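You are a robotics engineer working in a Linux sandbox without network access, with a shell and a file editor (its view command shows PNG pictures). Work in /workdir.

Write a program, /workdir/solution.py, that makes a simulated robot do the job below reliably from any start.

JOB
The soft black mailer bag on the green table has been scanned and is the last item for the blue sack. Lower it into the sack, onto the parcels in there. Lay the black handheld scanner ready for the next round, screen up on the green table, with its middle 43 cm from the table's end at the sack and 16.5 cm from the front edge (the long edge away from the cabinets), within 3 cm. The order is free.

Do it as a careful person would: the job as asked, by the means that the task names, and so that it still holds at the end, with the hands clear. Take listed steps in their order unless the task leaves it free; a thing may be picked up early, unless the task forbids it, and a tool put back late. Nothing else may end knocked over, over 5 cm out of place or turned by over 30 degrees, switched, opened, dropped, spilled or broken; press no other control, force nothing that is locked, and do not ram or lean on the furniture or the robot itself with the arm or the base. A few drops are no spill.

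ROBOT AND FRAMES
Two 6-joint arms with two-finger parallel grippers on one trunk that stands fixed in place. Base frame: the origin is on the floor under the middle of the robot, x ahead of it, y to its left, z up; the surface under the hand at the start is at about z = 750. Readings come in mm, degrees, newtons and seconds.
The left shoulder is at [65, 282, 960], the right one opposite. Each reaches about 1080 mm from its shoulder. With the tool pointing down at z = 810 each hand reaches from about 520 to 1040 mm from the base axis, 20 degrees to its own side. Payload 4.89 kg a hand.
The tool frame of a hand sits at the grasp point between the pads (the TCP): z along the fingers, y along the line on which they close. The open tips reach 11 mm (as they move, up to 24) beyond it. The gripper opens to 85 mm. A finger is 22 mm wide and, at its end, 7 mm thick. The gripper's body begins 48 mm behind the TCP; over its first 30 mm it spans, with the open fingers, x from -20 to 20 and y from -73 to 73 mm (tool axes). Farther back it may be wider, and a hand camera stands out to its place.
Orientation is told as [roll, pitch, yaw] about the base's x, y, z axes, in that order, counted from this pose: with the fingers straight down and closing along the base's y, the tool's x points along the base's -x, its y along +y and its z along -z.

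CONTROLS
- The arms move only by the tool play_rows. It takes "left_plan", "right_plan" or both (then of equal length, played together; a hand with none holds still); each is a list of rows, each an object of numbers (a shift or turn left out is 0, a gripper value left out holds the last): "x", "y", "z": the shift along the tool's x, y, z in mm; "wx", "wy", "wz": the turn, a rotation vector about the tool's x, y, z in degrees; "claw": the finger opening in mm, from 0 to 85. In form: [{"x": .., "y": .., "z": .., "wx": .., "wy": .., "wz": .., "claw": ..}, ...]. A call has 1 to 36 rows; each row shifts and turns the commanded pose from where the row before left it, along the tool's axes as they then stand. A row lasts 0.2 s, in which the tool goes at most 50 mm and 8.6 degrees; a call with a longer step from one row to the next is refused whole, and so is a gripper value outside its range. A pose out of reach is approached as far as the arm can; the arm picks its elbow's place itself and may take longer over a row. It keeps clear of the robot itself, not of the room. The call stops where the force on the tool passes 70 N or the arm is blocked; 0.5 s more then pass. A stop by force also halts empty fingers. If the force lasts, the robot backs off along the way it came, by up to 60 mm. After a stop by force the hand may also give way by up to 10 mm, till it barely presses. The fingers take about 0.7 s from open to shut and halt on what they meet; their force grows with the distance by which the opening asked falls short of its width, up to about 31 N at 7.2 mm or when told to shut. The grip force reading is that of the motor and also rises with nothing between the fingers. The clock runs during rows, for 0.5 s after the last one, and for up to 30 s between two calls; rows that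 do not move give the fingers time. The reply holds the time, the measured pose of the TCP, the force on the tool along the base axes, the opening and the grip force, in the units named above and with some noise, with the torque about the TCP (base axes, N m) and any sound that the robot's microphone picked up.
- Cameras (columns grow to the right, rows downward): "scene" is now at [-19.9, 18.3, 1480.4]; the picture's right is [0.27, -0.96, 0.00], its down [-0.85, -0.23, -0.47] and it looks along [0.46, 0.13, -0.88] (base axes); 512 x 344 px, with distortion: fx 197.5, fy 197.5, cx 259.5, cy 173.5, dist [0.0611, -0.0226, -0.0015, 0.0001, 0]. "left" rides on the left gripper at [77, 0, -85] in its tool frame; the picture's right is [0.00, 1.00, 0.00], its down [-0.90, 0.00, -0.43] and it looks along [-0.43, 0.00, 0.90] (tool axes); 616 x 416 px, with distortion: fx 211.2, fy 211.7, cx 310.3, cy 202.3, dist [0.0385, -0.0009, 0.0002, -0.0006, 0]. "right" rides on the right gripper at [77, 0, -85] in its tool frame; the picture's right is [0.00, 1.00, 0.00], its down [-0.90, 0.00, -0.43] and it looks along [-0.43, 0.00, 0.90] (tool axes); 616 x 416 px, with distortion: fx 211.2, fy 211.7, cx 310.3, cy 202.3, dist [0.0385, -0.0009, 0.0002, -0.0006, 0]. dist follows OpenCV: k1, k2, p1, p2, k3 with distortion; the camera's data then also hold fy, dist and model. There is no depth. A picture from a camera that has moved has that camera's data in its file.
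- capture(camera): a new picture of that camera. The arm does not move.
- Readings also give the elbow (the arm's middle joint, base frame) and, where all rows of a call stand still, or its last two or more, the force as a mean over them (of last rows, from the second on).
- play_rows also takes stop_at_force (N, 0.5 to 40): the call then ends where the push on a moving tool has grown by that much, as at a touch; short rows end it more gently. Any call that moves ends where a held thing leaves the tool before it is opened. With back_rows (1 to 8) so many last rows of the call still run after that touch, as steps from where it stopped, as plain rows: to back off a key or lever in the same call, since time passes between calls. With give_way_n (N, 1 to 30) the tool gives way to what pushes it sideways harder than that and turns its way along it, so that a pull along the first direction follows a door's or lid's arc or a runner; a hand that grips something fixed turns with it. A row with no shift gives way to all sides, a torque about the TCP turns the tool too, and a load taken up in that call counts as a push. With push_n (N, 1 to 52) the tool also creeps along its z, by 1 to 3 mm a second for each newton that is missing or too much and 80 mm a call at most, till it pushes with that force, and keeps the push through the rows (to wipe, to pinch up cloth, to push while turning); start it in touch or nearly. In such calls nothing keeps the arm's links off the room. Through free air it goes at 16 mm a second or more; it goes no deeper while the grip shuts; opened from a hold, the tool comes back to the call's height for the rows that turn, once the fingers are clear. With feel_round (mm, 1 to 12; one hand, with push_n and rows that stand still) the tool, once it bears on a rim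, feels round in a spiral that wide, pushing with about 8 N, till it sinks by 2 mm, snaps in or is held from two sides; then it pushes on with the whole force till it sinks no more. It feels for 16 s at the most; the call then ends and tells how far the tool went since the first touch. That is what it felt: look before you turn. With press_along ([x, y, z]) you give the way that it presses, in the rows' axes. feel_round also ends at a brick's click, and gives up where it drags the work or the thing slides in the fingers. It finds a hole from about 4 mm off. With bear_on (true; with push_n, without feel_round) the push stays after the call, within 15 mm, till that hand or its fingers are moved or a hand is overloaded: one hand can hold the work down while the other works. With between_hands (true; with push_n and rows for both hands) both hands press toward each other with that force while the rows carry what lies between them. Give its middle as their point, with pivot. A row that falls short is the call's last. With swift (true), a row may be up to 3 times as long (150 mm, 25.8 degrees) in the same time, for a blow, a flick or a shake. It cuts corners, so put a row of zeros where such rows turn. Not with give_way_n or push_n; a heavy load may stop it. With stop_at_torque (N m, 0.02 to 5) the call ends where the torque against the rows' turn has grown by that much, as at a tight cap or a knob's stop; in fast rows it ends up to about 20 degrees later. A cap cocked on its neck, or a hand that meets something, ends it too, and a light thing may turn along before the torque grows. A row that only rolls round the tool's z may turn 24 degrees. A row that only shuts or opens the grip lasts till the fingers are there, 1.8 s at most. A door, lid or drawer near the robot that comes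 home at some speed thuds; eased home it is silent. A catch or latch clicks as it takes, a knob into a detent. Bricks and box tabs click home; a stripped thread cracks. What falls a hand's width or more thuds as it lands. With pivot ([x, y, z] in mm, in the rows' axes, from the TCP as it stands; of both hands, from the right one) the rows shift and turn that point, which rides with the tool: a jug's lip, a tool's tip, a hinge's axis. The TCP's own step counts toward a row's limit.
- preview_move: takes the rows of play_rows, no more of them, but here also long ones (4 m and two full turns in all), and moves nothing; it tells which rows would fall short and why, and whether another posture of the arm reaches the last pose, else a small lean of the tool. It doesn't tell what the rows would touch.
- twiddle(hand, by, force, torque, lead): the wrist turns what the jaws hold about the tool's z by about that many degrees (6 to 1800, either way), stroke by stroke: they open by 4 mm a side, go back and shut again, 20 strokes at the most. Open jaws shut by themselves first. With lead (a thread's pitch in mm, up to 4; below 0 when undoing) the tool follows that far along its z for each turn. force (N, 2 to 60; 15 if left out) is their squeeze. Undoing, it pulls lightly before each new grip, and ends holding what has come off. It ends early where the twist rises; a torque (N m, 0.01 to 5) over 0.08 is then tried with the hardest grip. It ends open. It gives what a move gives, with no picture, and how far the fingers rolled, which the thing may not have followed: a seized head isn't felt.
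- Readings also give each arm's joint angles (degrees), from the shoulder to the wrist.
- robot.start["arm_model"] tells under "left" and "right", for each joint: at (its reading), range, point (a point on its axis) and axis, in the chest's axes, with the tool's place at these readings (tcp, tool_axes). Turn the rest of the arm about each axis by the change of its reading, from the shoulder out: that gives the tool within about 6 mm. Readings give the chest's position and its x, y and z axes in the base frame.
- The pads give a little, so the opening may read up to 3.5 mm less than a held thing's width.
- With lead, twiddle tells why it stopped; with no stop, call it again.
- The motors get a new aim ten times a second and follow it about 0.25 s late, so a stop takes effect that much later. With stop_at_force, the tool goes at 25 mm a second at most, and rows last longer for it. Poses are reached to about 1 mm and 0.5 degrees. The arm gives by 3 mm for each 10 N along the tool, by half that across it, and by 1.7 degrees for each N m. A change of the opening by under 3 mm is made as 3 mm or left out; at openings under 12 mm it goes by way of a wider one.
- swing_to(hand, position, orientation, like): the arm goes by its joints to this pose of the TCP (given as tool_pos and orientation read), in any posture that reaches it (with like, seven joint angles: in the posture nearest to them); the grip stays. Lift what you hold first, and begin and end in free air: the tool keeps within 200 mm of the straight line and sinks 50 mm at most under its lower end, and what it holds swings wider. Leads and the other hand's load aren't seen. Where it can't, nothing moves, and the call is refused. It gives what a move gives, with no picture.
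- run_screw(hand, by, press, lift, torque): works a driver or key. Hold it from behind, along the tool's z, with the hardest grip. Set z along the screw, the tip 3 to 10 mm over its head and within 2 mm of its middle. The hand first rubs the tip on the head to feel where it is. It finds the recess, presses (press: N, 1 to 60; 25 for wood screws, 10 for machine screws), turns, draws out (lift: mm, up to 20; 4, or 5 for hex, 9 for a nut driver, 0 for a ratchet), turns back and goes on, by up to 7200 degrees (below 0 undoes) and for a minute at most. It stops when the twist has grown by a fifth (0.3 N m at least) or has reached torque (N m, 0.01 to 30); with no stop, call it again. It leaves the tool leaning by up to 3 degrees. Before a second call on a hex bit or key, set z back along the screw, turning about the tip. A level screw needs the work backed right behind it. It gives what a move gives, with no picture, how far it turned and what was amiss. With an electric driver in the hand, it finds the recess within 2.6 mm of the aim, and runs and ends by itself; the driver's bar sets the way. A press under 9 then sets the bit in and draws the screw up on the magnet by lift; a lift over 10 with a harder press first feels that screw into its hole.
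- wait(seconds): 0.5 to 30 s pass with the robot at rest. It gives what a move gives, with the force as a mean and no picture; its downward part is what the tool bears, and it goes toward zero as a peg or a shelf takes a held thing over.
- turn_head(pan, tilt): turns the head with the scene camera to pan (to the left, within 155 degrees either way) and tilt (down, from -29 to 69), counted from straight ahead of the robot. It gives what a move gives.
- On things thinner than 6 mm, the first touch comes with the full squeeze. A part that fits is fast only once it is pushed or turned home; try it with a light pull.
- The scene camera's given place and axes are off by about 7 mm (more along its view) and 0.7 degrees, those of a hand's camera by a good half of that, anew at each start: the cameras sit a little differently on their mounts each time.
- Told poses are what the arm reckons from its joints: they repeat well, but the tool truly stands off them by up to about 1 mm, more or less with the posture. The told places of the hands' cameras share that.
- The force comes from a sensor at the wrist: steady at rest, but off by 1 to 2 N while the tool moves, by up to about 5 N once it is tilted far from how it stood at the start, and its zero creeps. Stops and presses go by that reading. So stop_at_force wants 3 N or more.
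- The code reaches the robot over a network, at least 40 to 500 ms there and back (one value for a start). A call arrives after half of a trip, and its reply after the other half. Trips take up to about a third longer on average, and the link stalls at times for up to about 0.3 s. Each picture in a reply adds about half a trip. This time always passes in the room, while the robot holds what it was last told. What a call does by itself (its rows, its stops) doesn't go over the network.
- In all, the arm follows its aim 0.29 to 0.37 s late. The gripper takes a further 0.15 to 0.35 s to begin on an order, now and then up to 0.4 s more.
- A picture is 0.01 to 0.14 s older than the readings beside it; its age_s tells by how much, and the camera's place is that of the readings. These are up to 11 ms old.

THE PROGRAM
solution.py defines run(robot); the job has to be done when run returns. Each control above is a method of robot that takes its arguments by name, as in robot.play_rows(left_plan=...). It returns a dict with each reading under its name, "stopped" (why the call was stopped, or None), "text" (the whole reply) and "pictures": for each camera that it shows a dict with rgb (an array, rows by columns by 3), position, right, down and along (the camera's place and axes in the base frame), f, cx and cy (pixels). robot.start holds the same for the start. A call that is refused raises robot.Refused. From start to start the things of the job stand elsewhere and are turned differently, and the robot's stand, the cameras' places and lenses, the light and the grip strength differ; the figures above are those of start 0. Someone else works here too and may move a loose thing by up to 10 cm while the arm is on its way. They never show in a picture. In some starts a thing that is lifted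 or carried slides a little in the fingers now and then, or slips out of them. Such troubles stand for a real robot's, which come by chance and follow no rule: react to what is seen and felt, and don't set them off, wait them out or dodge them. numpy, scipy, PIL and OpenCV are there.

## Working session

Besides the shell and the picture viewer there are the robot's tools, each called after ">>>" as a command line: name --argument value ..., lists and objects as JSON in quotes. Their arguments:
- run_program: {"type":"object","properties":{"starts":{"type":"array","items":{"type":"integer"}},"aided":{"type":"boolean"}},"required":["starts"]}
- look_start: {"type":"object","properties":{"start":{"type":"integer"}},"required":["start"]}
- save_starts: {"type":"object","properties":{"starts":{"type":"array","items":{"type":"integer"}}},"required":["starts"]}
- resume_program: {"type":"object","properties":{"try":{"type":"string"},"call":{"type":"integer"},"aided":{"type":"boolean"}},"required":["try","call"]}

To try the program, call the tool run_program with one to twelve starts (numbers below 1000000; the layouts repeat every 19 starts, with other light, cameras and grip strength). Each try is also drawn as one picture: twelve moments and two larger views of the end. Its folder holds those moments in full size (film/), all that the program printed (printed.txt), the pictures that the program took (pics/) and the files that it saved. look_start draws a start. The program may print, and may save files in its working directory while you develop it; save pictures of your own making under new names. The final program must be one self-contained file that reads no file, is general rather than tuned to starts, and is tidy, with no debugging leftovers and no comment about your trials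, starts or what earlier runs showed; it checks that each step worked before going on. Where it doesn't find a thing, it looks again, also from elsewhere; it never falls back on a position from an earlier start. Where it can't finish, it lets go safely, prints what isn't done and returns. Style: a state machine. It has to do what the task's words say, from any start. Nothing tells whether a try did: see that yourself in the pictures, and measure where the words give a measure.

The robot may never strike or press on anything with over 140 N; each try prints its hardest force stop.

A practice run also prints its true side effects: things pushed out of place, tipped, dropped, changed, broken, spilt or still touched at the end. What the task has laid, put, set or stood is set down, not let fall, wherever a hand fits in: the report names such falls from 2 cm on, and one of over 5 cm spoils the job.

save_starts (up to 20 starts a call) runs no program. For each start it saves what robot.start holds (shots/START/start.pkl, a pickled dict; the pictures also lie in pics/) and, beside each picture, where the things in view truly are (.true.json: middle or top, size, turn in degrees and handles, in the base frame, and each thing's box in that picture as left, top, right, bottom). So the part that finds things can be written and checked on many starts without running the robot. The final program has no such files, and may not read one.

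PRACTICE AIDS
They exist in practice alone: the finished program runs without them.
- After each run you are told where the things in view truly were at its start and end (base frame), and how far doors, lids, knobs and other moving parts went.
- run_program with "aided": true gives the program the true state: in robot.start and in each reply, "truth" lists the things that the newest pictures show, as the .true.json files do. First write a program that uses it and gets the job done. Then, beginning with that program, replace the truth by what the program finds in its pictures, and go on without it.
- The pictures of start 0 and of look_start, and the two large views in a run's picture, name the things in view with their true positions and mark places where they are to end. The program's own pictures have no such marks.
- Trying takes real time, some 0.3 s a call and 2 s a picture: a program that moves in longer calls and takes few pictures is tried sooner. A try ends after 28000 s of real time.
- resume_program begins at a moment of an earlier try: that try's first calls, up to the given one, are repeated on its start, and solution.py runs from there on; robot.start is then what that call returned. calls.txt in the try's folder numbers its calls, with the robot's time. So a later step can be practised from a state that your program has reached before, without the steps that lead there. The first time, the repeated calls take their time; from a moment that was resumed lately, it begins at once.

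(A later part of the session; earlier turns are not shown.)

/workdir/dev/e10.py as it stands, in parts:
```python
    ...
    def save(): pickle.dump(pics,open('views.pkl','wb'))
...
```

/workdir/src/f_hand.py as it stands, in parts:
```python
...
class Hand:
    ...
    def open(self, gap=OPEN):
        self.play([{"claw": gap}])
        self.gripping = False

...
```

>>> run_program --starts '[102,105,107,109,111,112,114,117,119,124,126,128]'

```text
start 102: the program ran to its end; ended at 113 s after 74 calls; force stops 0; side effects: none; picture: runs/032_start102/film.png
truly, at the start (base frame, mm): black mailer bag middle [469.0, 29.0, 874.0]; blue sack middle [765.0, 526.0, 321.0]; handheld scanner middle [714.0, 127.0, 760.0], turned -37.0 degrees; green table top [627.0, -449.0, 750.0], turned -94.0 degrees; held parcel middle [470.0, 20.0, 804.0], turned -90.0 degrees; front scan key middle [679.0, 79.0, 770.0], slid to -0.0 (shut 0.0, open 1.0); left scan key middle [691.0, 159.0, 760.0], slid to -0.0 (shut 0.0, open 1.0)
truly, at the end (base frame, mm): black mailer bag middle [656.0, 541.0, 252.0]; blue sack middle [764.0, 527.0, 320.0]; handheld scanner middle [419.0, -192.0, 760.0], turned -37.0 degrees; green table top [627.0, -449.0, 750.0], turned -94.0 degrees; front scan key middle [384.0, -239.0, 770.0], slid to -0.0 (shut 0.0, open 1.0); held parcel middle [470.0, 20.0, 804.0], turned -90.0 degrees; long parcel middle [661.0, -483.0, 787.0], turned -52.0 degrees
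truly, parts that move: front scan key slides from 0 (shut) to 1 (open) mm: -0 at the start, -0 to -0 on the way, -0 at the end; left scan key slides from 0 (shut) to 1 (open) mm: -0 at the start, -0 to -0 on the way, -0 at the end; left cabinet left door turns from 0 (shut) to 100 (open) degrees: 4.6 at the start, 4.6 to 4.6 on the way, 4.6 at the end; right scan key slides from 0 (shut) to 1 (open) mm: -0 at the start, -0 to -0 on the way, -0 at the end; scanner power key slides from 0 (shut) to 1 (open) mm: -0 at the start, -0 to -0 on the way, -0 at the end
Done.

start 105: the program ran to its end; ended at 114 s after 74 calls; force stops 0; side effects: none; picture: runs/032_start105/film.png
truly, at the start (base frame, mm): black mailer bag middle [569.0, -71.0, 874.0]; blue sack middle [865.0, 426.0, 321.0]; handheld scanner middle [884.0, -196.0, 760.0], turned -37.0 degrees; green table top [727.0, -549.0, 750.0], turned -94.0 degrees; held parcel middle [570.0, -80.0, 804.0], turned -90.0 degrees; front scan key middle [849.0, -244.0, 770.0], slid to -0.0 (shut 0.0, open 1.0); left scan key middle [861.0, -164.0, 760.0], slid to -0.0 (shut 0.0, open 1.0)
truly, at the end (base frame, mm): black mailer bag middle [770.0, 441.0, 256.0]; blue sack middle [863.0, 426.0, 320.0]; handheld scanner middle [527.0, -288.0, 760.0], turned -36.0 degrees; green table top [727.0, -549.0, 750.0], turned -94.0 degrees; front scan key middle [492.0, -336.0, 770.0], slid to -0.0 (shut 0.0, open 1.0); held parcel middle [570.0, -80.0, 804.0], turned -90.0 degrees; long parcel middle [761.0, -583.0, 787.0], turned -52.0 degrees
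truly, parts that move: front scan key slides from 0 (shut) to 1 (open) mm: -0 at the start, -0 to -0 on the way, -0 at the end; left scan key slides from 0 (shut) to 1 (open) mm: -0 at the start, -0 to -0 on the way, -0 at the end; left cabinet left door turns from 0 (shut) to 100 (open) degrees: 4.6 at the start, 4.6 to 4.6 on the way, 4.6 at the end; right scan key slides from 0 (shut) to 1 (open) mm: -0 at the start, -0 to -0 on the way, -0 at the end; scanner power key slides from 0 (shut) to 1 (open) mm: -0 at the start, -0 to -0 on the way, -0 at the end
Done.

start 107: the program ran to its end; ended at 171 s after 105 calls; force stops 0; side effects: none; picture: runs/032_start107/film.png
truly, at the start (base frame, mm): black mailer bag middle [569.0, -71.0, 874.0]; blue sack middle [865.0, 426.0, 321.0]; handheld scanner middle [1028.0, -10.0, 760.0], turned -37.0 degrees; green table top [727.0, -549.0, 750.0], turned -94.0 degrees; held parcel middle [570.0, -80.0, 804.0], turned -90.0 degrees
truly, at the end (base frame, mm): black mailer bag middle [759.0, 447.0, 253.0]; blue sack middle [864.0, 426.0, 320.0]; handheld scanner middle [526.0, -282.0, 760.0], turned -36.0 degrees; green table top [727.0, -549.0, 750.0], turned -94.0 degrees; front scan key middle [491.0, -330.0, 770.0], slid to -0.0 (shut 0.0, open 1.0); held parcel middle [570.0, -80.0, 804.0], turned -90.0 degrees; long parcel middle [761.0, -583.0, 787.0], turned -52.0 degrees
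truly, parts that move: left scan key slides from 0 (shut) to 1 (open) mm: -0 at the start, -0 to -0 on the way, -0 at the end; left cabinet left door turns from 0 (shut) to 100 (open) degrees: 4.6 at the start, 4.6 to 4.6 on the way, 4.6 at the end; front scan key slides from 0 (shut) to 1 (open) mm: -0 at the start, -0 to -0 on the way, -0 at the end; right scan key slides from 0 (shut) to 1 (open) mm: -0 at the start, -0 to -0 on the way, -0 at the end; scanner power key slides from 0 (shut) to 1 (open) mm: -0 at the start, -0 to -0 on the way, -0 at the end
Done.

start 109: the program ran to its end; ended at 252 s after 193 calls; force stops 0; side effects: none; picture: runs/032_start109/film.png
truly, at the start (base frame, mm): black mailer bag middle [569.0, 29.0, 874.0]; blue sack middle [865.0, 526.0, 321.0]; handheld scanner middle [833.0, -132.0, 760.0], turned -37.0 degrees; green table top [727.0, -449.0, 750.0], turned -94.0 degrees; front scan key middle [798.0, -180.0, 770.0], slid to -0.0 (shut 0.0, open 1.0); long parcel middle [761.0, -483.0, 787.0], turned -52.0 degrees; tall parcel middle [941.0, -372.0, 843.0], turned -45.0 degrees; left scan key middle [810.0, -100.0, 760.0], slid to -0.0 (shut 0.0, open 1.0); held parcel middle [570.0, 20.0, 804.0], turned -90.0 degrees; patterned parcel middle [1026.0, -464.0, 856.0], turned -72.0 degrees; big parcel middle [758.0, -688.0, 988.0], turned -66.0 degrees; grey parcel middle [913.0, -616.0, 859.0], turned -60.0 degrees; square parcel middle [746.0, -674.0, 839.0], turned -60.0 degrees
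truly, at the end (base frame, mm): black mailer bag middle [769.0, 519.0, 256.0]; blue sack middle [865.0, 527.0, 320.0]; handheld scanner middle [530.0, -178.0, 760.0], turned -38.0 degrees; green table top [727.0, -449.0, 750.0], turned -94.0 degrees; front scan key middle [493.0, -224.0, 770.0], slid to -0.0 (shut 0.0, open 1.0); held parcel middle [570.0, 20.0, 804.0], turned -90.0 degrees; long parcel middle [761.0, -483.0, 787.0], turned -52.0 degrees
truly, parts that move: front scan key slides from 0 (shut) to 1 (open) mm: -0 at the start, -0 to -0 on the way, -0 at the end; left scan key slides from 0 (shut) to 1 (open) mm: -0 at the start, -0 to -0 on the way, -0 at the end; left cabinet left door turns from 0 (shut) to 100 (open) degrees: 4.6 at the start, 4.6 to 4.6 on the way, 4.6 at the end; right scan key slides from 0 (shut) to 1 (open) mm: -0 at the start, -0 to -0 on the way, -0 at the end; scanner power key slides from 0 (shut) to 1 (open) mm: -0 at the start, -0 to -0 on the way, -0 at the end
carry_scanner: stopped in row 1 (right hand): the held thing left the tool; the commanded pose is now the measured one
carry_scanner: stopped in row 6 (right hand): the held thing left the tool; the commanded pose is now the measured one
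carry_scanner: stopped in row 1 (right hand): the held thing left the tool; the commanded pose is now the measured one
carry_scanner: stopped in row 2 (right hand): the held thing left the tool; the commanded pose is now the measured one
carry_scanner: stopped in row 8 (right hand): the held thing left the tool; the commanded pose is now the measured one
Done.

start 111: the program ran to its end; ended at 128 s after 74 calls; force stops 0; side effects: none; picture: runs/032_start111/film.png
truly, at the start (base frame, mm): black mailer bag middle [519.0, 29.0, 874.0]; blue sack middle [815.0, 526.0, 321.0]; handheld scanner middle [802.0, 147.0, 760.0], turned -37.0 degrees; green table top [677.0, -449.0, 750.0], turned -94.0 degrees; held parcel middle [520.0, 20.0, 804.0], turned -90.0 degrees; front scan key middle [767.0, 99.0, 770.0], slid to -0.0 (shut 0.0, open 1.0); left scan key middle [779.0, 179.0, 760.0], slid to -0.0 (shut 0.0, open 1.0); tall parcel middle [891.0, -372.0, 843.0], turned -45.0 degrees
truly, at the end (base frame, mm): black mailer bag middle [714.0, 526.0, 254.0]; blue sack middle [814.0, 526.0, 320.0]; handheld scanner middle [469.0, -188.0, 760.0], turned -37.0 degrees; green table top [677.0, -449.0, 750.0], turned -94.0 degrees; front scan key middle [434.0, -235.0, 770.0], slid to -0.0 (shut 0.0, open 1.0); held parcel middle [520.0, 20.0, 804.0], turned -90.0 degrees; long parcel middle [711.0, -483.0, 787.0], turned -52.0 degrees
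truly, parts that move: front scan key slides from 0 (shut) to 1 (open) mm: -0 at the start, -0 to -0 on the way, -0 at the end; left scan key slides from 0 (shut) to 1 (open) mm: -0 at the start, -0 to -0 on the way, -0 at the end; left cabinet left door turns from 0 (shut) to 100 (open) degrees: 4.6 at the start, 4.6 to 4.6 on the way, 4.6 at the end; right scan key slides from 0 (shut) to 1 (open) mm: -0 at the start, -0 to -0 on the way, -0 at the end; scanner power key slides from 0 (shut) to 1 (open) mm: -0 at the start, -0 to -0 on the way, -0 at the end
Done.

start 112: the program ran to its end; ended at 136 s after 74 calls; force stops 0; side effects: none; picture: runs/032_start112/film.png
truly, at the start (base frame, mm): black mailer bag middle [469.0, -71.0, 874.0]; blue sack middle [765.0, 426.0, 321.0]; handheld scanner middle [860.0, 13.0, 760.0], turned -37.0 degrees; green table top [627.0, -549.0, 750.0], turned -94.0 degrees; tall parcel middle [841.0, -472.0, 843.0], turned -45.0 degrees; held parcel middle [470.0, -80.0, 804.0], turned -90.0 degrees; long parcel middle [661.0, -583.0, 787.0], turned -52.0 degrees; front scan key middle [825.0, -35.0, 770.0], slid to -0.0 (shut 0.0, open 1.0); orange-taped parcel middle [951.0, -261.0, 765.0], turned -87.0 degrees
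truly, at the end (base frame, mm): black mailer bag middle [665.0, 420.0, 255.0]; blue sack middle [764.0, 426.0, 320.0]; handheld scanner middle [425.0, -285.0, 760.0], turned -37.0 degrees; green table top [627.0, -549.0, 750.0], turned -94.0 degrees; front scan key middle [389.0, -333.0, 770.0], slid to -0.0 (shut 0.0, open 1.0); held parcel middle [470.0, -80.0, 804.0], turned -90.0 degrees; long parcel middle [661.0, -583.0, 787.0], turned -52.0 degrees
truly, parts that move: front scan key slides from 0 (shut) to 1 (open) mm: -0 at the start, -0 to -0 on the way, -0 at the end; left cabinet left door turns from 0 (shut) to 100 (open) degrees: 4.6 at the start, 4.6 to 4.6 on the way, 4.6 at the end; left scan key slides from 0 (shut) to 1 (open) mm: -0 at the start, -0 to -0 on the way, -0 at the end; right scan key slides from 0 (shut) to 1 (open) mm: -0 at the start, -0 to -0 on the way, -0 at the end; scanner power key slides from 0 (shut) to 1 (open) mm: -0 at the start, -0 to -0 on the way, -0 at the end
Done.

start 114: the program ran to its end; ended at 115 s after 74 calls; force stops 0; side effects: none; picture: runs/032_start114/film.png
truly, at the start (base frame, mm): black mailer bag middle [519.0, -21.0, 874.0]; blue sack middle [815.0, 476.0, 321.0]; handheld scanner middle [886.0, 7.0, 760.0], turned -37.0 degrees; green table top [677.0, -499.0, 750.0], turned -94.0 degrees; held parcel middle [520.0, -30.0, 804.0], turned -90.0 degrees; front scan key middle [851.0, -41.0, 770.0], slid to -0.0 (shut 0.0, open 1.0); tall parcel middle [891.0, -422.0, 843.0], turned -45.0 degrees
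truly, at the end (base frame, mm): black mailer bag middle [704.0, 492.0, 251.0]; blue sack middle [815.0, 477.0, 320.0]; handheld scanner middle [474.0, -233.0, 760.0], turned -36.0 degrees; green table top [677.0, -499.0, 750.0], turned -94.0 degrees; front scan key middle [439.0, -281.0, 770.0], slid to -0.0 (shut 0.0, open 1.0); held parcel middle [520.0, -30.0, 804.0], turned -90.0 degrees; long parcel middle [711.0, -533.0, 787.0], turned -52.0 degrees
truly, parts that move: front scan key slides from 0 (shut) to 1 (open) mm: -0 at the start, -0 to -0 on the way, -0 at the end; left cabinet left door turns from 0 (shut) to 100 (open) degrees: 4.6 at the start, 4.6 to 4.6 on the way, 4.6 at the end; left scan key slides from 0 (shut) to 1 (open) mm: -0 at the start, -0 to -0 on the way, -0 at the end; right scan key slides from 0 (shut) to 1 (open) mm: -0 at the start, -0 to -0 on the way, -0 at the end; scanner power key slides from 0 (shut) to 1 (open) mm: -0 at the start, -0 to -0 on the way, -0 at the end
Done.

start 117: the program ran to its end; ended at 118 s after 74 calls; force stops 0; side effects: none; picture: runs/032_start117/film.png
truly, at the start (base frame, mm): black mailer bag middle [469.0, -71.0, 874.0]; blue sack middle [765.0, 426.0, 321.0]; handheld scanner middle [816.0, 38.0, 760.0], turned -37.0 degrees; green table top [627.0, -549.0, 750.0], turned -94.0 degrees; held parcel middle [470.0, -80.0, 804.0], turned -90.0 degrees; left scan key middle [793.0, 70.0, 760.0], slid to -0.0 (shut 0.0, open 1.0); tall parcel middle [841.0, -472.0, 843.0], turned -45.0 degrees
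truly, at the end (base frame, mm): black mailer bag middle [663.0, 421.0, 254.0]; blue sack middle [764.0, 427.0, 320.0]; handheld scanner middle [423.0, -284.0, 760.0], turned -37.0 degrees; green table top [627.0, -549.0, 750.0], turned -94.0 degrees; front scan key middle [388.0, -332.0, 770.0], slid to -0.0 (shut 0.0, open 1.0); held parcel middle [470.0, -80.0, 804.0], turned -90.0 degrees; long parcel middle [661.0, -583.0, 787.0], turned -52.0 degrees
truly, parts that move: left scan key slides from 0 (shut) to 1 (open) mm: -0 at the start, -0 to -0 on the way, -0 at the end; left cabinet left door turns from 0 (shut) to 100 (open) degrees: 4.6 at the start, 4.6 to 4.6 on the way, 4.6 at the end; front scan key slides from 0 (shut) to 1 (open) mm: -0 at the start, -0 to -0 on the way, -0 at the end; right scan key slides from 0 (shut) to 1 (open) mm: -0 at the start, -0 to -0 on the way, -0 at the end; scanner power key slides from 0 (shut) to 1 (open) mm: -0 at the start, -0 to -0 on the way, -0 at the end
Done.

start 119: the program ran to its end; ended at 171 s after 100 calls; force stops 0; side effects: none; picture: runs/032_start119/film.png
truly, at the start (base frame, mm): black mailer bag middle [519.0, -71.0, 874.0]; blue sack middle [815.0, 426.0, 321.0]; handheld scanner middle [896.0, 51.0, 760.0], turned -37.0 degrees; green table top [677.0, -549.0, 750.0], turned -94.0 degrees; held parcel middle [520.0, -80.0, 804.0], turned -90.0 degrees
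truly, at the end (base frame, mm): black mailer bag middle [711.0, 428.0, 254.0]; blue sack middle [814.0, 427.0, 320.0]; handheld scanner middle [476.0, -286.0, 760.0], turned -37.0 degrees; green table top [677.0, -549.0, 750.0], turned -94.0 degrees; front scan key middle [440.0, -333.0, 770.0], slid to -0.0 (shut 0.0, open 1.0); held parcel middle [520.0, -80.0, 804.0], turned -90.0 degrees; long parcel middle [711.0, -583.0, 787.0], turned -52.0 degrees
truly, parts that move: left scan key slides from 0 (shut) to 1 (open) mm: -0 at the start, -0 to -0 on the way, -0 at the end; left cabinet left door turns from 0 (shut) to 100 (open) degrees: 4.6 at the start, 4.6 to 4.6 on the way, 4.6 at the end; front scan key slides from 0 (shut) to 1 (open) mm: -0 at the start, -0 to -0 on the way, -0 at the end; right scan key slides from 0 (shut) to 1 (open) mm: -0 at the start, -0 to -0 on the way, -0 at the end; scanner power key slides from 0 (shut) to 1 (open) mm: -0 at the start, -0 to -0 on the way, -0 at the end
carry_scanner: stopped in row 7 (right hand): the held thing left the tool; the commanded pose is now the measured one
Done.

start 124: the program ran to its end; ended at 132 s after 74 calls; force stops 0; side effects: none; picture: runs/032_start124/film.png
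truly, at the start (base frame, mm): black mailer bag middle [569.0, -71.0, 874.0]; blue sack middle [865.0, 426.0, 321.0]; handheld scanner middle [884.0, -196.0, 760.0], turned -37.0 degrees; green table top [727.0, -549.0, 750.0], turned -94.0 degrees; held parcel middle [570.0, -80.0, 804.0], turned -90.0 degrees
truly, at the end (base frame, mm): black mailer bag middle [767.0, 426.0, 255.0]; blue sack middle [864.0, 426.0, 320.0]; handheld scanner middle [522.0, -287.0, 760.0], turned -36.0 degrees; green table top [727.0, -549.0, 750.0], turned -94.0 degrees; front scan key middle [487.0, -334.0, 770.0], slid to -0.0 (shut 0.0, open 1.0); held parcel middle [570.0, -80.0, 804.0], turned -90.0 degrees; long parcel middle [761.0, -583.0, 787.0], turned -52.0 degrees
truly, parts that move: front scan key slides from 0 (shut) to 1 (open) mm: -0 at the start, -0 to -0 on the way, -0 at the end; left cabinet left door turns from 0 (shut) to 100 (open) degrees: 4.6 at the start, 4.6 to 4.6 on the way, 4.6 at the end; left scan key slides from 0 (shut) to 1 (open) mm: -0 at the start, -0 to -0 on the way, -0 at the end; right scan key slides from 0 (shut) to 1 (open) mm: -0 at the start, -0 to -0 on the way, -0 at the end; scanner power key slides from 0 (shut) to 1 (open) mm: -0 at the start, -0 to -0 on the way, -0 at the end
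Done.

start 126: the program ran to its end; ended at 246 s after 188 calls; force stops 0; side effects: none; picture: runs/032_start126/film.png
truly, at the start (base frame, mm): black mailer bag middle [569.0, -71.0, 874.0]; blue sack middle [865.0, 426.0, 321.0]; handheld scanner middle [1028.0, -10.0, 760.0], turned -37.0 degrees; green table top [727.0, -549.0, 750.0], turned -94.0 degrees; held parcel middle [570.0, -80.0, 804.0], turned -90.0 degrees; long parcel middle [761.0, -583.0, 787.0], turned -52.0 degrees; tall parcel middle [941.0, -472.0, 843.0], turned -45.0 degrees
truly, at the end (base frame, mm): black mailer bag middle [744.0, 420.0, 248.0]; blue sack middle [864.0, 426.0, 320.0]; handheld scanner middle [516.0, -284.0, 760.0], turned -39.0 degrees; green table top [727.0, -549.0, 750.0], turned -94.0 degrees; front scan key middle [478.0, -330.0, 770.0], slid to -0.0 (shut 0.0, open 1.0); held parcel middle [570.0, -80.0, 804.0], turned -90.0 degrees; long parcel middle [761.0, -583.0, 787.0], turned -52.0 degrees
truly, parts that move: left scan key slides from 0 (shut) to 1 (open) mm: -0 at the start, -0 to -0 on the way, -0 at the end; left cabinet left door turns from 0 (shut) to 100 (open) degrees: 4.6 at the start, 4.6 to 4.6 on the way, 4.6 at the end; front scan key slides from 0 (shut) to 1 (open) mm: -0 at the start, -0 to -0 on the way, -0 at the end; right scan key slides from 0 (shut) to 1 (open) mm: -0 at the start, -0 to -0 on the way, -0 at the end; scanner power key slides from 0 (shut) to 1 (open) mm: -0 at the start, -0 to -0 on the way, -0 at the end
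carry_scanner: stopped in row 7 (right hand): the held thing left the tool; the commanded pose is now the measured one
carry_scanner: stopped in row 6 (right hand): the held thing left the tool; the commanded pose is now the measured one
carry_scanner: stopped in row 7 (right hand): the held thing left the tool; the commanded pose is now the measured one
carry_scanner: stopped in row 3 (right hand): the held thing left the tool; the commanded pose is now the measured one
Done.

start 128: the program ran to its end; ended at 194 s after 121 calls; force stops 0; side effects: none; picture: runs/032_start128/film.png
truly, at the start (base frame, mm): black mailer bag middle [569.0, 29.0, 874.0]; blue sack middle [865.0, 526.0, 321.0]; handheld scanner middle [833.0, -132.0, 760.0], turned -37.0 degrees; green table top [727.0, -449.0, 750.0], turned -94.0 degrees; front scan key middle [798.0, -180.0, 770.0], slid to -0.0 (shut 0.0, open 1.0); held parcel middle [570.0, 20.0, 804.0], turned -90.0 degrees; left scan key middle [810.0, -100.0, 760.0], slid to -0.0 (shut 0.0, open 1.0); long parcel middle [761.0, -483.0, 787.0], turned -52.0 degrees; tall parcel middle [941.0, -372.0, 843.0], turned -45.0 degrees
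truly, at the end (base frame, mm): black mailer bag middle [769.0, 536.0, 256.0]; blue sack middle [864.0, 527.0, 320.0]; handheld scanner middle [524.0, -188.0, 760.0], turned -38.0 degrees; green table top [727.0, -449.0, 750.0], turned -94.0 degrees; front scan key middle [488.0, -235.0, 770.0], slid to -0.0 (shut 0.0, open 1.0); held parcel middle [570.0, 20.0, 804.0], turned -90.0 degrees; long parcel middle [761.0, -483.0, 787.0], turned -52.0 degrees
truly, parts that move: front scan key slides from 0 (shut) to 1 (open) mm: -0 at the start, -0 to -0 on the way, -0 at the end; left scan key slides from 0 (shut) to 1 (open) mm: -0 at the start, -0 to -0 on the way, -0 at the end; left cabinet left door turns from 0 (shut) to 100 (open) degrees: 4.6 at the start, 4.6 to 4.6 on the way, 4.6 at the end; right scan key slides from 0 (shut) to 1 (open) mm: -0 at the start, -0 to -0 on the way, -0 at the end; scanner power key slides from 0 (shut) to 1 (open) mm: -0 at the start, -0 to -0 on the way, -0 at the end
carry_scanner: stopped in row 2 (right hand): the held thing left the tool; the commanded pose is now the measured one
carry_scanner: stopped in row 11 (right hand): the held thing left the tool; the commanded pose is now the measured one
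Done.
```

```bash
cd /workdir && cat > dev/sheet_sack.py <<'E'
import sys,glob,os,numpy as np
from PIL import Image,ImageDraw
ds=[d for p in sys.argv[1:] for d in sorted(glob.glob('/workdir/runs/%s_*'%p))]
W=6; H=-(-len(ds)//W); im=Image.new('RGB',(W*220,H*240))
for k,d in enumerate(ds):
    f=sorted(glob.glob(d+'/pics/*_left.png'))[-1]
    a=np.array(Image.open(f).convert('RGB').crop((200,0,420,240))).astype(float)
    a=255*(a/255)**0.6
    t=Image.fromarray(a.astype(np.uint8)); ImageDraw.Draw(t).text((3,3),d.split('start')[-1],fill='white')
    im.paste(t,(k%W*220,k//W*240))
im.save('/workdir/dev/sack_sheet.png')
E
python3 dev/sheet_sack.py 026 032
```

```text
(no output)
```

View /workdir/dev/sack_sheet.png

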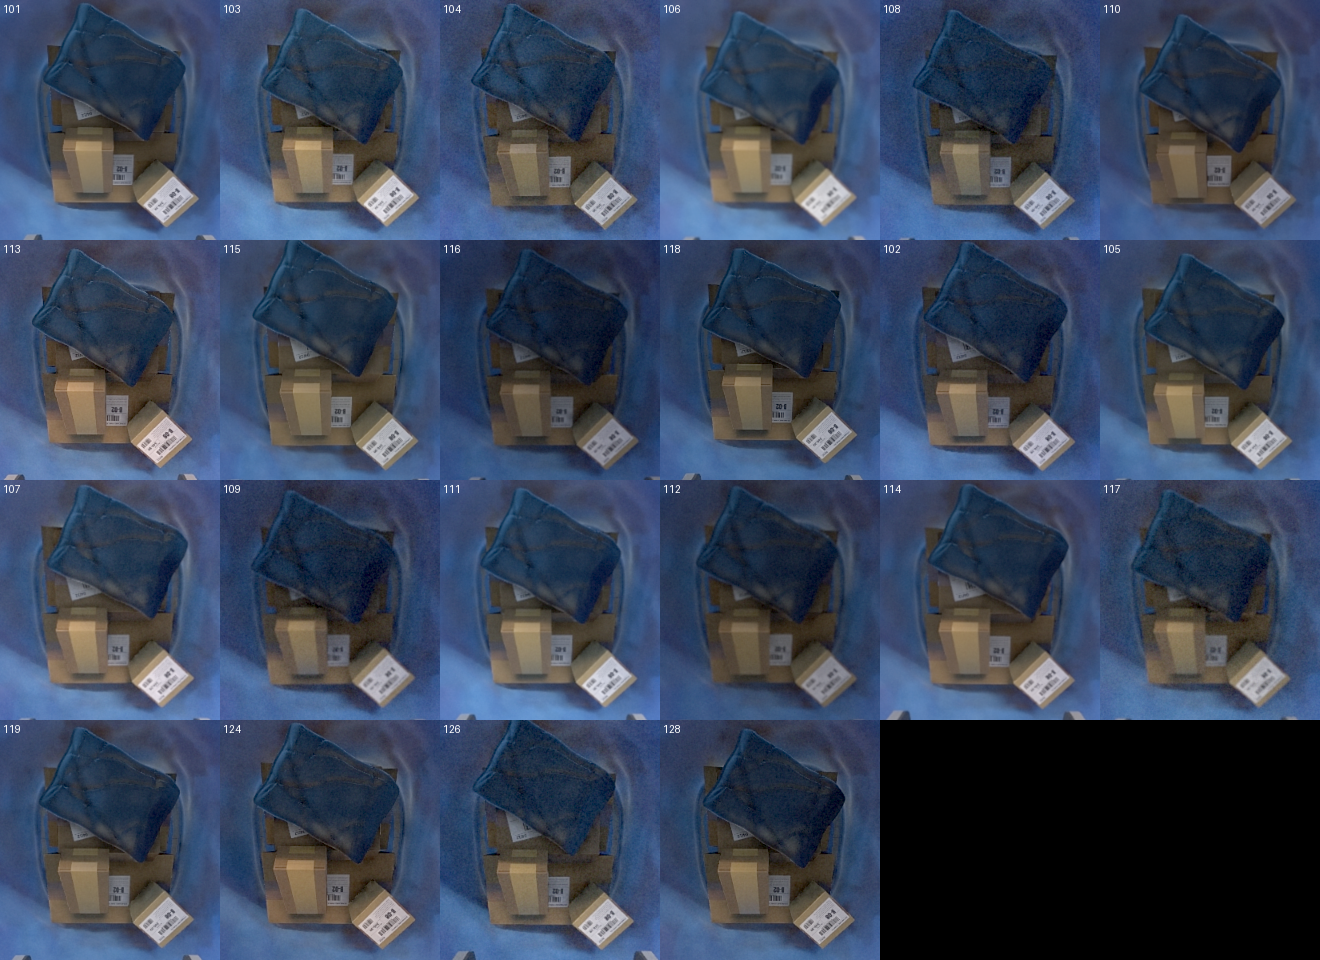

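```bash
cd /workdir && python3 - <<'E'
import ast,re
s=open('solution.py').read(); t=ast.parse(s)
names=set()
for n in ast.walk(t):
    if isinstance(n,(ast.FunctionDef,ast.ClassDef)): names.add(n.name)
for n in t.body:
    if isinstance(n,ast.Assign):
        for x in ast.walk(n.targets[0]):
            if isinstance(x,ast.Name): names.add(x.id)
    if isinstance(n,(ast.Import,ast.ImportFrom)):
        for a in n.names: names.add(a.asname or a.name)
for a in set(re.findall(r'self\.(\w+)',s)): names.add(a)
print('used once:',[n for n in names if len(re.findall(r'\b'+n+r'\b',s))<2])
print('long:',[i+1 for i,l in enumerate(s.split('\n')) if len(l)>116])
print([l for l in s.split('\n') if re.search(r'open\(|truth|pickle|start \d|trial|print\(',l)])
E
grep -n '^\s*#' solution.py; grep -c . solution.py
```

```text
used once: []
long: []
['    def open(self, gap=OPEN):', '                print(f"{state.__name__}: {trouble}")', '        print("Not done: " + "; ".join(self.undone) if self.undone else "Done.")', '        hand.open(60)', '        hand.open()', '        self.right.open()', '                hand.open()']
17:# The work place. The heights of the sack's rim and of the parcels in it are rough: they only aim the cameras.
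21:# The things: length, width and thickness. The mailer's seam droops, and its faces bulge beyond it.
27:# Handling the mailer: how deep and thick the pinch is, and the height that a level hand needs.
32:# Handling the scanner. The stages of the approach are told from the grip, in the tool frame.
38:# The robot.
46:# Boxes (x, y and z range in the tool frame) that cover one half of the open gripper.
53:# ---------------------------------------------------------------- geometry
120:# ---------------------------------------------------------------- pictures
214:# ---------------------------------------------------------------- finding the table
282:# ---------------------------------------------------------------- finding the mailer
364:# ---------------------------------------------------------------- finding the sack and the parcels in it
439:# ---------------------------------------------------------------- finding the scanner
509:# ---------------------------------------------------------------- the hands
621:# ---------------------------------------------------------------- the job
654:    # -- the course of the job
683:    # -- the mailer
768:    # -- the scanner
828:    # -- what the states share
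708
```

```bash
cd /workdir && sed -i 's/def open(self/def release(self/; s/\.open(/.release(/' src/f_hand.py src/g_job.py && cat src/*.py > solution.py && python3 -c "import solution" && grep -n "release(\|open(" solution.py; md5sum solution.py
```

```text
586:    def release(self, gap=OPEN):
748:        hand.release(60)
751:        hand.release()
817:        self.right.release()
862:                hand.release()
dee8ad339073168749149c25f6d0163d  solution.py
```

>>> run_program --starts '[5021,17342,48113,90244,123455,250016,333337,404048,567899,700010,812341,999992]'

```text
start 5021: the program ran to its end; ended at 184 s after 125 calls; force stops 0; side effects: none; picture: runs/033_start5021/film.png
truly, at the start (base frame, mm): black mailer bag middle [519.0, -71.0, 874.0]; blue sack middle [815.0, 426.0, 321.0]; handheld scanner middle [896.0, 51.0, 760.0], turned -37.0 degrees; green table top [677.0, -549.0, 750.0], turned -94.0 degrees; held parcel middle [520.0, -80.0, 804.0], turned -90.0 degrees
truly, at the end (base frame, mm): black mailer bag middle [724.0, 423.0, 257.0]; blue sack middle [814.0, 427.0, 320.0]; handheld scanner middle [479.0, -286.0, 760.0], turned -36.0 degrees; green table top [677.0, -549.0, 750.0], turned -94.0 degrees; front scan key middle [445.0, -334.0, 770.0], slid to -0.0 (shut 0.0, open 1.0); held parcel middle [520.0, -80.0, 804.0], turned -90.0 degrees; long parcel middle [711.0, -583.0, 787.0], turned -52.0 degrees
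truly, parts that move: front scan key slides from 0 (shut) to 1 (open) mm: -0 at the start, -0 to -0 on the way, -0 at the end; left scan key slides from 0 (shut) to 1 (open) mm: -0 at the start, -0 to -0 on the way, -0 at the end; left cabinet left door turns from 0 (shut) to 100 (open) degrees: 4.6 at the start, 4.6 to 4.6 on the way, 4.6 at the end; right scan key slides from 0 (shut) to 1 (open) mm: -0 at the start, -0 to -0 on the way, -0 at the end; scanner power key slides from 0 (shut) to 1 (open) mm: -0 at the start, -0 to -0 on the way, -0 at the end
carry_scanner: stopped in row 2 (right hand): the held thing left the tool; the commanded pose is now the measured one
carry_scanner: stopped in row 15 (right hand): the held thing left the tool; the commanded pose is now the measured one
Done.

start 17342: the program ran to its end; ended at 122 s after 74 calls; force stops 0; side effects: none; picture: runs/033_start17342/film.png
truly, at the start (base frame, mm): black mailer bag middle [569.0, 29.0, 874.0]; blue sack middle [865.0, 526.0, 321.0]; handheld scanner middle [833.0, -132.0, 760.0], turned -37.0 degrees; green table top [727.0, -449.0, 750.0], turned -94.0 degrees; front scan key middle [798.0, -180.0, 770.0], slid to -0.0 (shut 0.0, open 1.0); held parcel middle [570.0, 20.0, 804.0], turned -90.0 degrees; left scan key middle [810.0, -100.0, 760.0], slid to -0.0 (shut 0.0, open 1.0); long parcel middle [761.0, -483.0, 787.0], turned -52.0 degrees; tall parcel middle [941.0, -372.0, 843.0], turned -45.0 degrees
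truly, at the end (base frame, mm): black mailer bag middle [781.0, 526.0, 260.0]; blue sack middle [864.0, 526.0, 320.0]; handheld scanner middle [527.0, -179.0, 760.0], turned -36.0 degrees; green table top [727.0, -449.0, 750.0], turned -94.0 degrees; front scan key middle [492.0, -227.0, 770.0], slid to -0.0 (shut 0.0, open 1.0); held parcel middle [570.0, 20.0, 804.0], turned -90.0 degrees; long parcel middle [761.0, -483.0, 787.0], turned -52.0 degrees
truly, parts that move: front scan key slides from 0 (shut) to 1 (open) mm: -0 at the start, -0 to -0 on the way, -0 at the end; left scan key slides from 0 (shut) to 1 (open) mm: -0 at the start, -0 to -0 on the way, -0 at the end; left cabinet left door turns from 0 (shut) to 100 (open) degrees: 4.6 at the start, 4.6 to 4.6 on the way, 4.6 at the end; right scan key slides from 0 (shut) to 1 (open) mm: -0 at the start, -0 to -0 on the way, -0 at the end; scanner power key slides from 0 (shut) to 1 (open) mm: -0 at the start, -0 to -0 on the way, -0 at the end
Done.

start 48113: the program ran to its end; ended at 133 s after 76 calls; force stops 0; side effects: none; picture: runs/033_start48113/film.png
truly, at the start (base frame, mm): black mailer bag middle [519.0, -71.0, 874.0]; blue sack middle [815.0, 426.0, 321.0]; handheld scanner middle [896.0, 51.0, 760.0], turned -37.0 degrees; green table top [677.0, -549.0, 750.0], turned -94.0 degrees; held parcel middle [520.0, -80.0, 804.0], turned -90.0 degrees
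truly, at the end (base frame, mm): black mailer bag middle [723.0, 419.0, 257.0]; blue sack middle [815.0, 427.0, 320.0]; handheld scanner middle [477.0, -287.0, 760.0], turned -37.0 degrees; green table top [677.0, -549.0, 750.0], turned -94.0 degrees; front scan key middle [442.0, -334.0, 770.0], slid to -0.0 (shut 0.0, open 1.0); held parcel middle [520.0, -80.0, 804.0], turned -90.0 degrees; long parcel middle [711.0, -583.0, 787.0], turned -52.0 degrees
truly, parts that move: front scan key slides from 0 (shut) to 1 (open) mm: -0 at the start, -0 to -0 on the way, -0 at the end; left scan key slides from 0 (shut) to 1 (open) mm: -0 at the start, -0 to -0 on the way, -0 at the end; left cabinet left door turns from 0 (shut) to 100 (open) degrees: 4.6 at the start, 4.6 to 4.6 on the way, 4.6 at the end; right scan key slides from 0 (shut) to 1 (open) mm: -0 at the start, -0 to -0 on the way, -0 at the end; scanner power key slides from 0 (shut) to 1 (open) mm: -0 at the start, -0 to -0 on the way, -0 at the end
Done.

start 90244: the program ran to its end; ended at 166 s after 98 calls; force stops 0; side effects: none; picture: runs/033_start90244/film.png
truly, at the start (base frame, mm): black mailer bag middle [519.0, -71.0, 874.0]; blue sack middle [815.0, 426.0, 321.0]; handheld scanner middle [840.0, -82.0, 760.0], turned -37.0 degrees; green table top [677.0, -549.0, 750.0], turned -94.0 degrees; held parcel middle [520.0, -80.0, 804.0], turned -90.0 degrees; front scan key middle [805.0, -130.0, 770.0], slid to -0.0 (shut 0.0, open 1.0); tall parcel middle [891.0, -472.0, 843.0], turned -45.0 degrees; long parcel middle [711.0, -583.0, 787.0], turned -52.0 degrees; left scan key middle [817.0, -50.0, 760.0], slid to -0.0 (shut 0.0, open 1.0)
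truly, at the end (base frame, mm): black mailer bag middle [721.0, 422.0, 257.0]; blue sack middle [814.0, 427.0, 320.0]; handheld scanner middle [480.0, -283.0, 760.0], turned -38.0 degrees; green table top [677.0, -549.0, 750.0], turned -94.0 degrees; front scan key middle [443.0, -329.0, 770.0], slid to -0.0 (shut 0.0, open 1.0); held parcel middle [520.0, -80.0, 804.0], turned -90.0 degrees; long parcel middle [711.0, -583.0, 787.0], turned -52.0 degrees
truly, parts that move: front scan key slides from 0 (shut) to 1 (open) mm: -0 at the start, -0 to -0 on the way, -0 at the end; left scan key slides from 0 (shut) to 1 (open) mm: -0 at the start, -0 to -0 on the way, -0 at the end; left cabinet left door turns from 0 (shut) to 100 (open) degrees: 4.6 at the start, 4.6 to 4.6 on the way, 4.6 at the end; right scan key slides from 0 (shut) to 1 (open) mm: -0 at the start, -0 to -0 on the way, -0 at the end; scanner power key slides from 0 (shut) to 1 (open) mm: -0 at the start, -0 to -0 on the way, -0 at the end
carry_scanner: stopped in row 8 (right hand): the held thing left the tool; the commanded pose is now the measured one
Done.

start 123455: the program ran to its end; ended at 191 s after 141 calls; force stops 0; side effects: none; picture: runs/033_start123455/film.png
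truly, at the start (base frame, mm): black mailer bag middle [569.0, -71.0, 874.0]; blue sack middle [865.0, 426.0, 321.0]; handheld scanner middle [1028.0, -10.0, 760.0], turned -37.0 degrees; green table top [727.0, -549.0, 750.0], turned -94.0 degrees; held parcel middle [570.0, -80.0, 804.0], turned -90.0 degrees
truly, at the end (base frame, mm): black mailer bag middle [771.0, 416.0, 257.0]; blue sack middle [864.0, 426.0, 320.0]; handheld scanner middle [528.0, -282.0, 760.0], turned -37.0 degrees; green table top [727.0, -549.0, 750.0], turned -94.0 degrees; front scan key middle [492.0, -330.0, 770.0], slid to -0.0 (shut 0.0, open 1.0); held parcel middle [570.0, -80.0, 804.0], turned -90.0 degrees; long parcel middle [761.0, -583.0, 787.0], turned -52.0 degrees
truly, parts that move: left cabinet left door turns from 0 (shut) to 100 (open) degrees: 4.6 at the start, 4.6 to 4.6 on the way, 4.6 at the end; left scan key slides from 0 (shut) to 1 (open) mm: -0 at the start, -0 to -0 on the way, -0 at the end; front scan key slides from 0 (shut) to 1 (open) mm: -0 at the start, -0 to -0 on the way, -0 at the end; right scan key slides from 0 (shut) to 1 (open) mm: -0 at the start, -0 to -0 on the way, -0 at the end; scanner power key slides from 0 (shut) to 1 (open) mm: -0 at the start, -0 to -0 on the way, -0 at the end
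carry_scanner: stopped in row 2 (right hand): the held thing left the tool; the commanded pose is now the measured one
carry_scanner: stopped in row 19 (right hand): the held thing left the tool; the commanded pose is now the measured one
Done.

start 250016: the program ran to its end; ended at 126 s after 74 calls; force stops 0; side effects: none; picture: runs/033_start250016/film.png
truly, at the start (base frame, mm): black mailer bag middle [569.0, 29.0, 874.0]; blue sack middle [865.0, 526.0, 321.0]; handheld scanner middle [833.0, -132.0, 760.0], turned -37.0 degrees; green table top [727.0, -449.0, 750.0], turned -94.0 degrees; held parcel middle [570.0, 20.0, 804.0], turned -90.0 degrees; front scan key middle [798.0, -180.0, 770.0], slid to -0.0 (shut 0.0, open 1.0); left scan key middle [810.0, -100.0, 760.0], slid to -0.0 (shut 0.0, open 1.0)
truly, at the end (base frame, mm): black mailer bag middle [770.0, 531.0, 256.0]; blue sack middle [865.0, 527.0, 320.0]; handheld scanner middle [527.0, -189.0, 760.0], turned -36.0 degrees; green table top [727.0, -449.0, 750.0], turned -94.0 degrees; front scan key middle [492.0, -236.0, 770.0], slid to -0.0 (shut 0.0, open 1.0); held parcel middle [570.0, 20.0, 804.0], turned -90.0 degrees; long parcel middle [761.0, -483.0, 787.0], turned -52.0 degrees
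truly, parts that move: front scan key slides from 0 (shut) to 1 (open) mm: -0 at the start, -0 to -0 on the way, -0 at the end; left scan key slides from 0 (shut) to 1 (open) mm: -0 at the start, -0 to -0 on the way, -0 at the end; left cabinet left door turns from 0 (shut) to 100 (open) degrees: 4.6 at the start, 4.6 to 4.6 on the way, 4.6 at the end; right scan key slides from 0 (shut) to 1 (open) mm: -0 at the start, -0 to -0 on the way, -0 at the end; scanner power key slides from 0 (shut) to 1 (open) mm: -0 at the start, -0 to -0 on the way, -0 at the end
Done.

start 333337: the program ran to its end; ended at 212 s after 122 calls; force stops 0; side effects: none; picture: runs/033_start333337/film.png
truly, at the start (base frame, mm): black mailer bag middle [519.0, -71.0, 874.0]; blue sack middle [815.0, 426.0, 321.0]; handheld scanner middle [845.0, -271.0, 760.0], turned -37.0 degrees; green table top [677.0, -549.0, 750.0], turned -94.0 degrees; held parcel middle [520.0, -80.0, 804.0], turned -90.0 degrees; front scan key middle [810.0, -319.0, 770.0], slid to -0.0 (shut 0.0, open 1.0); left scan key middle [822.0, -239.0, 760.0], slid to -0.0 (shut 0.0, open 1.0)
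truly, at the end (base frame, mm): black mailer bag middle [717.0, 418.0, 255.0]; blue sack middle [815.0, 427.0, 320.0]; handheld scanner middle [466.0, -292.0, 760.0], turned -35.0 degrees; green table top [677.0, -549.0, 750.0], turned -94.0 degrees; front scan key middle [432.0, -341.0, 770.0], slid to -0.0 (shut 0.0, open 1.0); held parcel middle [520.0, -80.0, 804.0], turned -90.0 degrees; long parcel middle [711.0, -583.0, 787.0], turned -52.0 degrees
truly, parts that move: front scan key slides from 0 (shut) to 1 (open) mm: -0 at the start, -0 to -0 on the way, -0 at the end; left scan key slides from 0 (shut) to 1 (open) mm: -0 at the start, -0 to -0 on the way, -0 at the end; left cabinet left door turns from 0 (shut) to 100 (open) degrees: 4.6 at the start, 4.6 to 4.6 on the way, 4.6 at the end; right scan key slides from 0 (shut) to 1 (open) mm: -0 at the start, -0 to -0 on the way, -0 at the end; scanner power key slides from 0 (shut) to 1 (open) mm: -0 at the start, -0 to -0 on the way, -0 at the end
carry_scanner: stopped in row 9 (right hand): the held thing left the tool; the commanded pose is now the measured one
carry_scanner: stopped in row 1 (right hand): the held thing left the tool; the commanded pose is now the measured one
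Done.

start 404048: the program ran to its end; ended at 119 s after 74 calls; force stops 0; side effects: none; picture: runs/033_start404048/film.png
truly, at the start (base frame, mm): black mailer bag middle [519.0, -71.0, 874.0]; blue sack middle [815.0, 426.0, 321.0]; handheld scanner middle [840.0, -82.0, 760.0], turned -37.0 degrees; green table top [677.0, -549.0, 750.0], turned -94.0 degrees; held parcel middle [520.0, -80.0, 804.0], turned -90.0 degrees; front scan key middle [805.0, -130.0, 770.0], slid to -0.0 (shut 0.0, open 1.0); long parcel middle [711.0, -583.0, 787.0], turned -52.0 degrees; tall parcel middle [891.0, -472.0, 843.0], turned -45.0 degrees; left scan key middle [817.0, -50.0, 760.0], slid to -0.0 (shut 0.0, open 1.0)
truly, at the end (base frame, mm): black mailer bag middle [722.0, 424.0, 257.0]; blue sack middle [814.0, 426.0, 320.0]; handheld scanner middle [479.0, -289.0, 760.0], turned -37.0 degrees; green table top [677.0, -549.0, 750.0], turned -94.0 degrees; front scan key middle [444.0, -336.0, 770.0], slid to -0.0 (shut 0.0, open 1.0); held parcel middle [520.0, -80.0, 804.0], turned -90.0 degrees; long parcel middle [711.0, -583.0, 787.0], turned -52.0 degrees
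truly, parts that move: front scan key slides from 0 (shut) to 1 (open) mm: -0 at the start, -0 to -0 on the way, -0 at the end; left scan key slides from 0 (shut) to 1 (open) mm: -0 at the start, -0 to -0 on the way, -0 at the end; left cabinet left door turns from 0 (shut) to 100 (open) degrees: 4.6 at the start, 4.6 to 4.6 on the way, 4.6 at the end; right scan key slides from 0 (shut) to 1 (open) mm: -0 at the start, -0 to -0 on the way, -0 at the end; scanner power key slides from 0 (shut) to 1 (open) mm: -0 at the start, -0 to -0 on the way, -0 at the end
Done.

start 567899: the program ran to its end; ended at 118 s after 74 calls; force stops 0; side effects: none; picture: runs/033_start567899/film.png
truly, at the start (base frame, mm): black mailer bag middle [519.0, 29.0, 874.0]; blue sack middle [815.0, 526.0, 321.0]; handheld scanner middle [752.0, -56.0, 760.0], turned -37.0 degrees; green table top [677.0, -449.0, 750.0], turned -94.0 degrees; held parcel middle [520.0, 20.0, 804.0], turned -90.0 degrees; front scan key middle [717.0, -104.0, 770.0], slid to -0.0 (shut 0.0, open 1.0); left scan key middle [729.0, -24.0, 760.0], slid to -0.0 (shut 0.0, open 1.0)
truly, at the end (base frame, mm): black mailer bag middle [710.0, 511.0, 253.0]; blue sack middle [815.0, 527.0, 320.0]; handheld scanner middle [477.0, -181.0, 760.0], turned -36.0 degrees; green table top [677.0, -449.0, 750.0], turned -94.0 degrees; front scan key middle [442.0, -229.0, 770.0], slid to -0.0 (shut 0.0, open 1.0); held parcel middle [520.0, 20.0, 804.0], turned -90.0 degrees; long parcel middle [711.0, -483.0, 787.0], turned -52.0 degrees
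truly, parts that move: front scan key slides from 0 (shut) to 1 (open) mm: -0 at the start, -0 to -0 on the way, -0 at the end; left scan key slides from 0 (shut) to 1 (open) mm: -0 at the start, -0 to -0 on the way, -0 at the end; left cabinet left door turns from 0 (shut) to 100 (open) degrees: 4.6 at the start, 4.6 to 4.6 on the way, 4.6 at the end; right scan key slides from 0 (shut) to 1 (open) mm: -0 at the start, -0 to -0 on the way, -0 at the end; scanner power key slides from 0 (shut) to 1 (open) mm: -0 at the start, -0 to -0 on the way, -0 at the end
Done.

start 700010: the program ran to its end; ended at 146 s after 108 calls; force stops 0; side effects: none; picture: runs/033_start700010/film.png
truly, at the start (base frame, mm): black mailer bag middle [569.0, -71.0, 874.0]; blue sack middle [865.0, 426.0, 321.0]; handheld scanner middle [1028.0, -10.0, 760.0], turned -37.0 degrees; green table top [727.0, -549.0, 750.0], turned -94.0 degrees; held parcel middle [570.0, -80.0, 804.0], turned -90.0 degrees
truly, at the end (base frame, mm): black mailer bag middle [767.0, 422.0, 255.0]; blue sack middle [864.0, 426.0, 320.0]; handheld scanner middle [525.0, -284.0, 760.0], turned -37.0 degrees; green table top [727.0, -549.0, 750.0], turned -94.0 degrees; front scan key middle [489.0, -331.0, 770.0], slid to -0.0 (shut 0.0, open 1.0); held parcel middle [570.0, -80.0, 804.0], turned -90.0 degrees; long parcel middle [761.0, -583.0, 787.0], turned -52.0 degrees
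truly, parts that move: left scan key slides from 0 (shut) to 1 (open) mm: -0 at the start, -0 to -0 on the way, -0 at the end; left cabinet left door turns from 0 (shut) to 100 (open) degrees: 4.6 at the start, 4.6 to 4.6 on the way, 4.6 at the end; front scan key slides from 0 (shut) to 1 (open) mm: -0 at the start, -0 to -0 on the way, -0 at the end; right scan key slides from 0 (shut) to 1 (open) mm: -0 at the start, -0 to -0 on the way, -0 at the end; scanner power key slides from 0 (shut) to 1 (open) mm: -0 at the start, -0 to -0 on the way, -0 at the end
carry_scanner: stopped in row 13 (right hand): the held thing left the tool; the commanded pose is now the measured one
Done.

start 812341: the program ran to its end; ended at 123 s after 74 calls; force stops 0; side effects: none; picture: runs/033_start812341/film.png
truly, at the start (base frame, mm): black mailer bag middle [519.0, 29.0, 874.0]; blue sack middle [814.0, 527.0, 321.0]; handheld scanner middle [836.0, -134.0, 760.0], turned -37.0 degrees; green table top [677.0, -449.0, 750.0], turned -94.0 degrees; held parcel middle [520.0, 20.0, 804.0], turned -90.0 degrees; front scan key middle [801.0, -181.0, 770.0], slid to -0.0 (shut 0.0, open 1.0); left scan key middle [813.0, -102.0, 760.0], slid to -0.0 (shut 0.0, open 1.0)
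truly, at the end (base frame, mm): black mailer bag middle [719.0, 524.0, 256.0]; blue sack middle [815.0, 527.0, 320.0]; handheld scanner middle [482.0, -180.0, 760.0], turned -36.0 degrees; green table top [677.0, -449.0, 750.0], turned -94.0 degrees; front scan key middle [447.0, -228.0, 770.0], slid to -0.0 (shut 0.0, open 1.0); held parcel middle [520.0, 20.0, 804.0], turned -90.0 degrees; long parcel middle [711.0, -483.0, 787.0], turned -52.0 degrees
truly, parts that move: front scan key slides from 0 (shut) to 1 (open) mm: -0 at the start, -0 to -0 on the way, -0 at the end; left scan key slides from 0 (shut) to 1 (open) mm: -0 at the start, -0 to -0 on the way, -0 at the end; left cabinet left door turns from 0 (shut) to 100 (open) degrees: 4.6 at the start, 4.6 to 4.6 on the way, 4.6 at the end; right scan key slides from 0 (shut) to 1 (open) mm: -0 at the start, -0 to -0 on the way, -0 at the end; scanner power key slides from 0 (shut) to 1 (open) mm: -0 at the start, -0 to -0 on the way, -0 at the end
Done.

start 999992: the program ran to its end; ended at 116 s after 74 calls; force stops 0; side effects: none; picture: runs/033_start999992/film.png
truly, at the start (base frame, mm): black mailer bag middle [469.0, -71.0, 874.0]; blue sack middle [765.0, 426.0, 321.0]; handheld scanner middle [816.0, 38.0, 760.0], turned -37.0 degrees; green table top [627.0, -549.0, 750.0], turned -94.0 degrees; tall parcel middle [841.0, -472.0, 843.0], turned -45.0 degrees; held parcel middle [470.0, -80.0, 804.0], turned -90.0 degrees; long parcel middle [661.0, -583.0, 787.0], turned -52.0 degrees; orange-taped parcel middle [951.0, -261.0, 765.0], turned -87.0 degrees; front scan key middle [781.0, -10.0, 770.0], slid to -0.0 (shut 0.0, open 1.0); patterned parcel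 middle [926.0, -564.0, 856.0], turned -72.0 degrees
truly, at the end (base frame, mm): black mailer bag middle [573.0, 443.0, 77.0]; blue sack middle [770.0, 388.0, 320.0]; handheld scanner middle [431.0, -286.0, 760.0], turned -36.0 degrees; green table top [627.0, -549.0, 750.0], turned -94.0 degrees; front scan key middle [396.0, -333.0, 770.0], slid to -0.0 (shut 0.0, open 1.0); held parcel middle [470.0, -80.0, 804.0], turned -90.0 degrees; long parcel middle [661.0, -583.0, 787.0], turned -52.0 degrees
truly, parts that move: front scan key slides from 0 (shut) to 1 (open) mm: -0 at the start, -0 to -0 on the way, -0 at the end; left scan key slides from 0 (shut) to 1 (open) mm: -0 at the start, -0 to -0 on the way, -0 at the end; left cabinet left door turns from 0 (shut) to 100 (open) degrees: 4.6 at the start, 4.6 to 4.6 on the way, 4.6 at the end; right scan key slides from 0 (shut) to 1 (open) mm: -0 at the start, -0 to -0 on the way, -0 at the end; scanner power key slides from 0 (shut) to 1 (open) mm: -0 at the start, -0 to -0 on the way, -0 at the end
Done.
```

```bash
cd /workdir && ls runs/033_start999992/pics | grep png | tr '\n' ' '; sed -n 28,56p runs/033_start999992/calls.txt | tr '\n' ';'; python3 - <<'E'
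import glob
from PIL import Image
import numpy as np
fs=sorted(glob.glob('runs/033_start999992/pics/*_left.png'))
sel=[fs[3],fs[4],fs[5],fs[-1]]
im=Image.new('RGB',(2*616,2*416))
for k,f in enumerate(sel):
    a=np.array(Image.open(f).convert('RGB')).astype(float); im.paste(Image.fromarray((255*(a/255)**0.65).astype(np.uint8)),(k%2*616,k//2*416))
im.save('dev/tmp.png'); print(sel)
E
```

```text
000_left.png 000_right.png 000_scene.png 006_scene.png 008_right.png 010_left.png 013_left.png 015_left.png 017_left.png 020_left.png 023_right.png 026_left.png 028_left.png 031_right.png 033_right.png 061_left.png 067_right.png 069_right.png 073_right.png 075_right.png 077_right.png 090_right.png 28 34.7 s play_rows;29 34.8 s capture;30 38.5 s play_rows;31 40.4 s play_rows;32 41.9 s play_rows;33 45.2 s play_rows;34 48.3 s play_rows;35 50.8 s play_rows;36 53.9 s play_rows;37 56.6 s play_rows;38 60.1 s play_rows;39 62.4 s play_rows;40 64.5 s play_rows;41 67.0 s play_rows;42 69.0 s play_rows;43 72.2 s play_rows;44 73.7 s play_rows;45 75.0 s play_rows;46 76.8 s play_rows;47 79.8 s play_rows;48 81.3 s play_rows;49 81.4 s capture;50 84.6 s play_rows;51 84.7 s preview_move;52 86.6 s play_rows;53 87.7 s play_rows;54 87.7 s capture;55 89.5 s play_rows;56 89.6 s capture;['runs/033_start999992/pics/015_left.png', 'runs/033_start999992/pics/017_left.png', 'runs/033_start999992/pics/020_left.png', 'runs/033_start999992/pics/061_left.png']
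```

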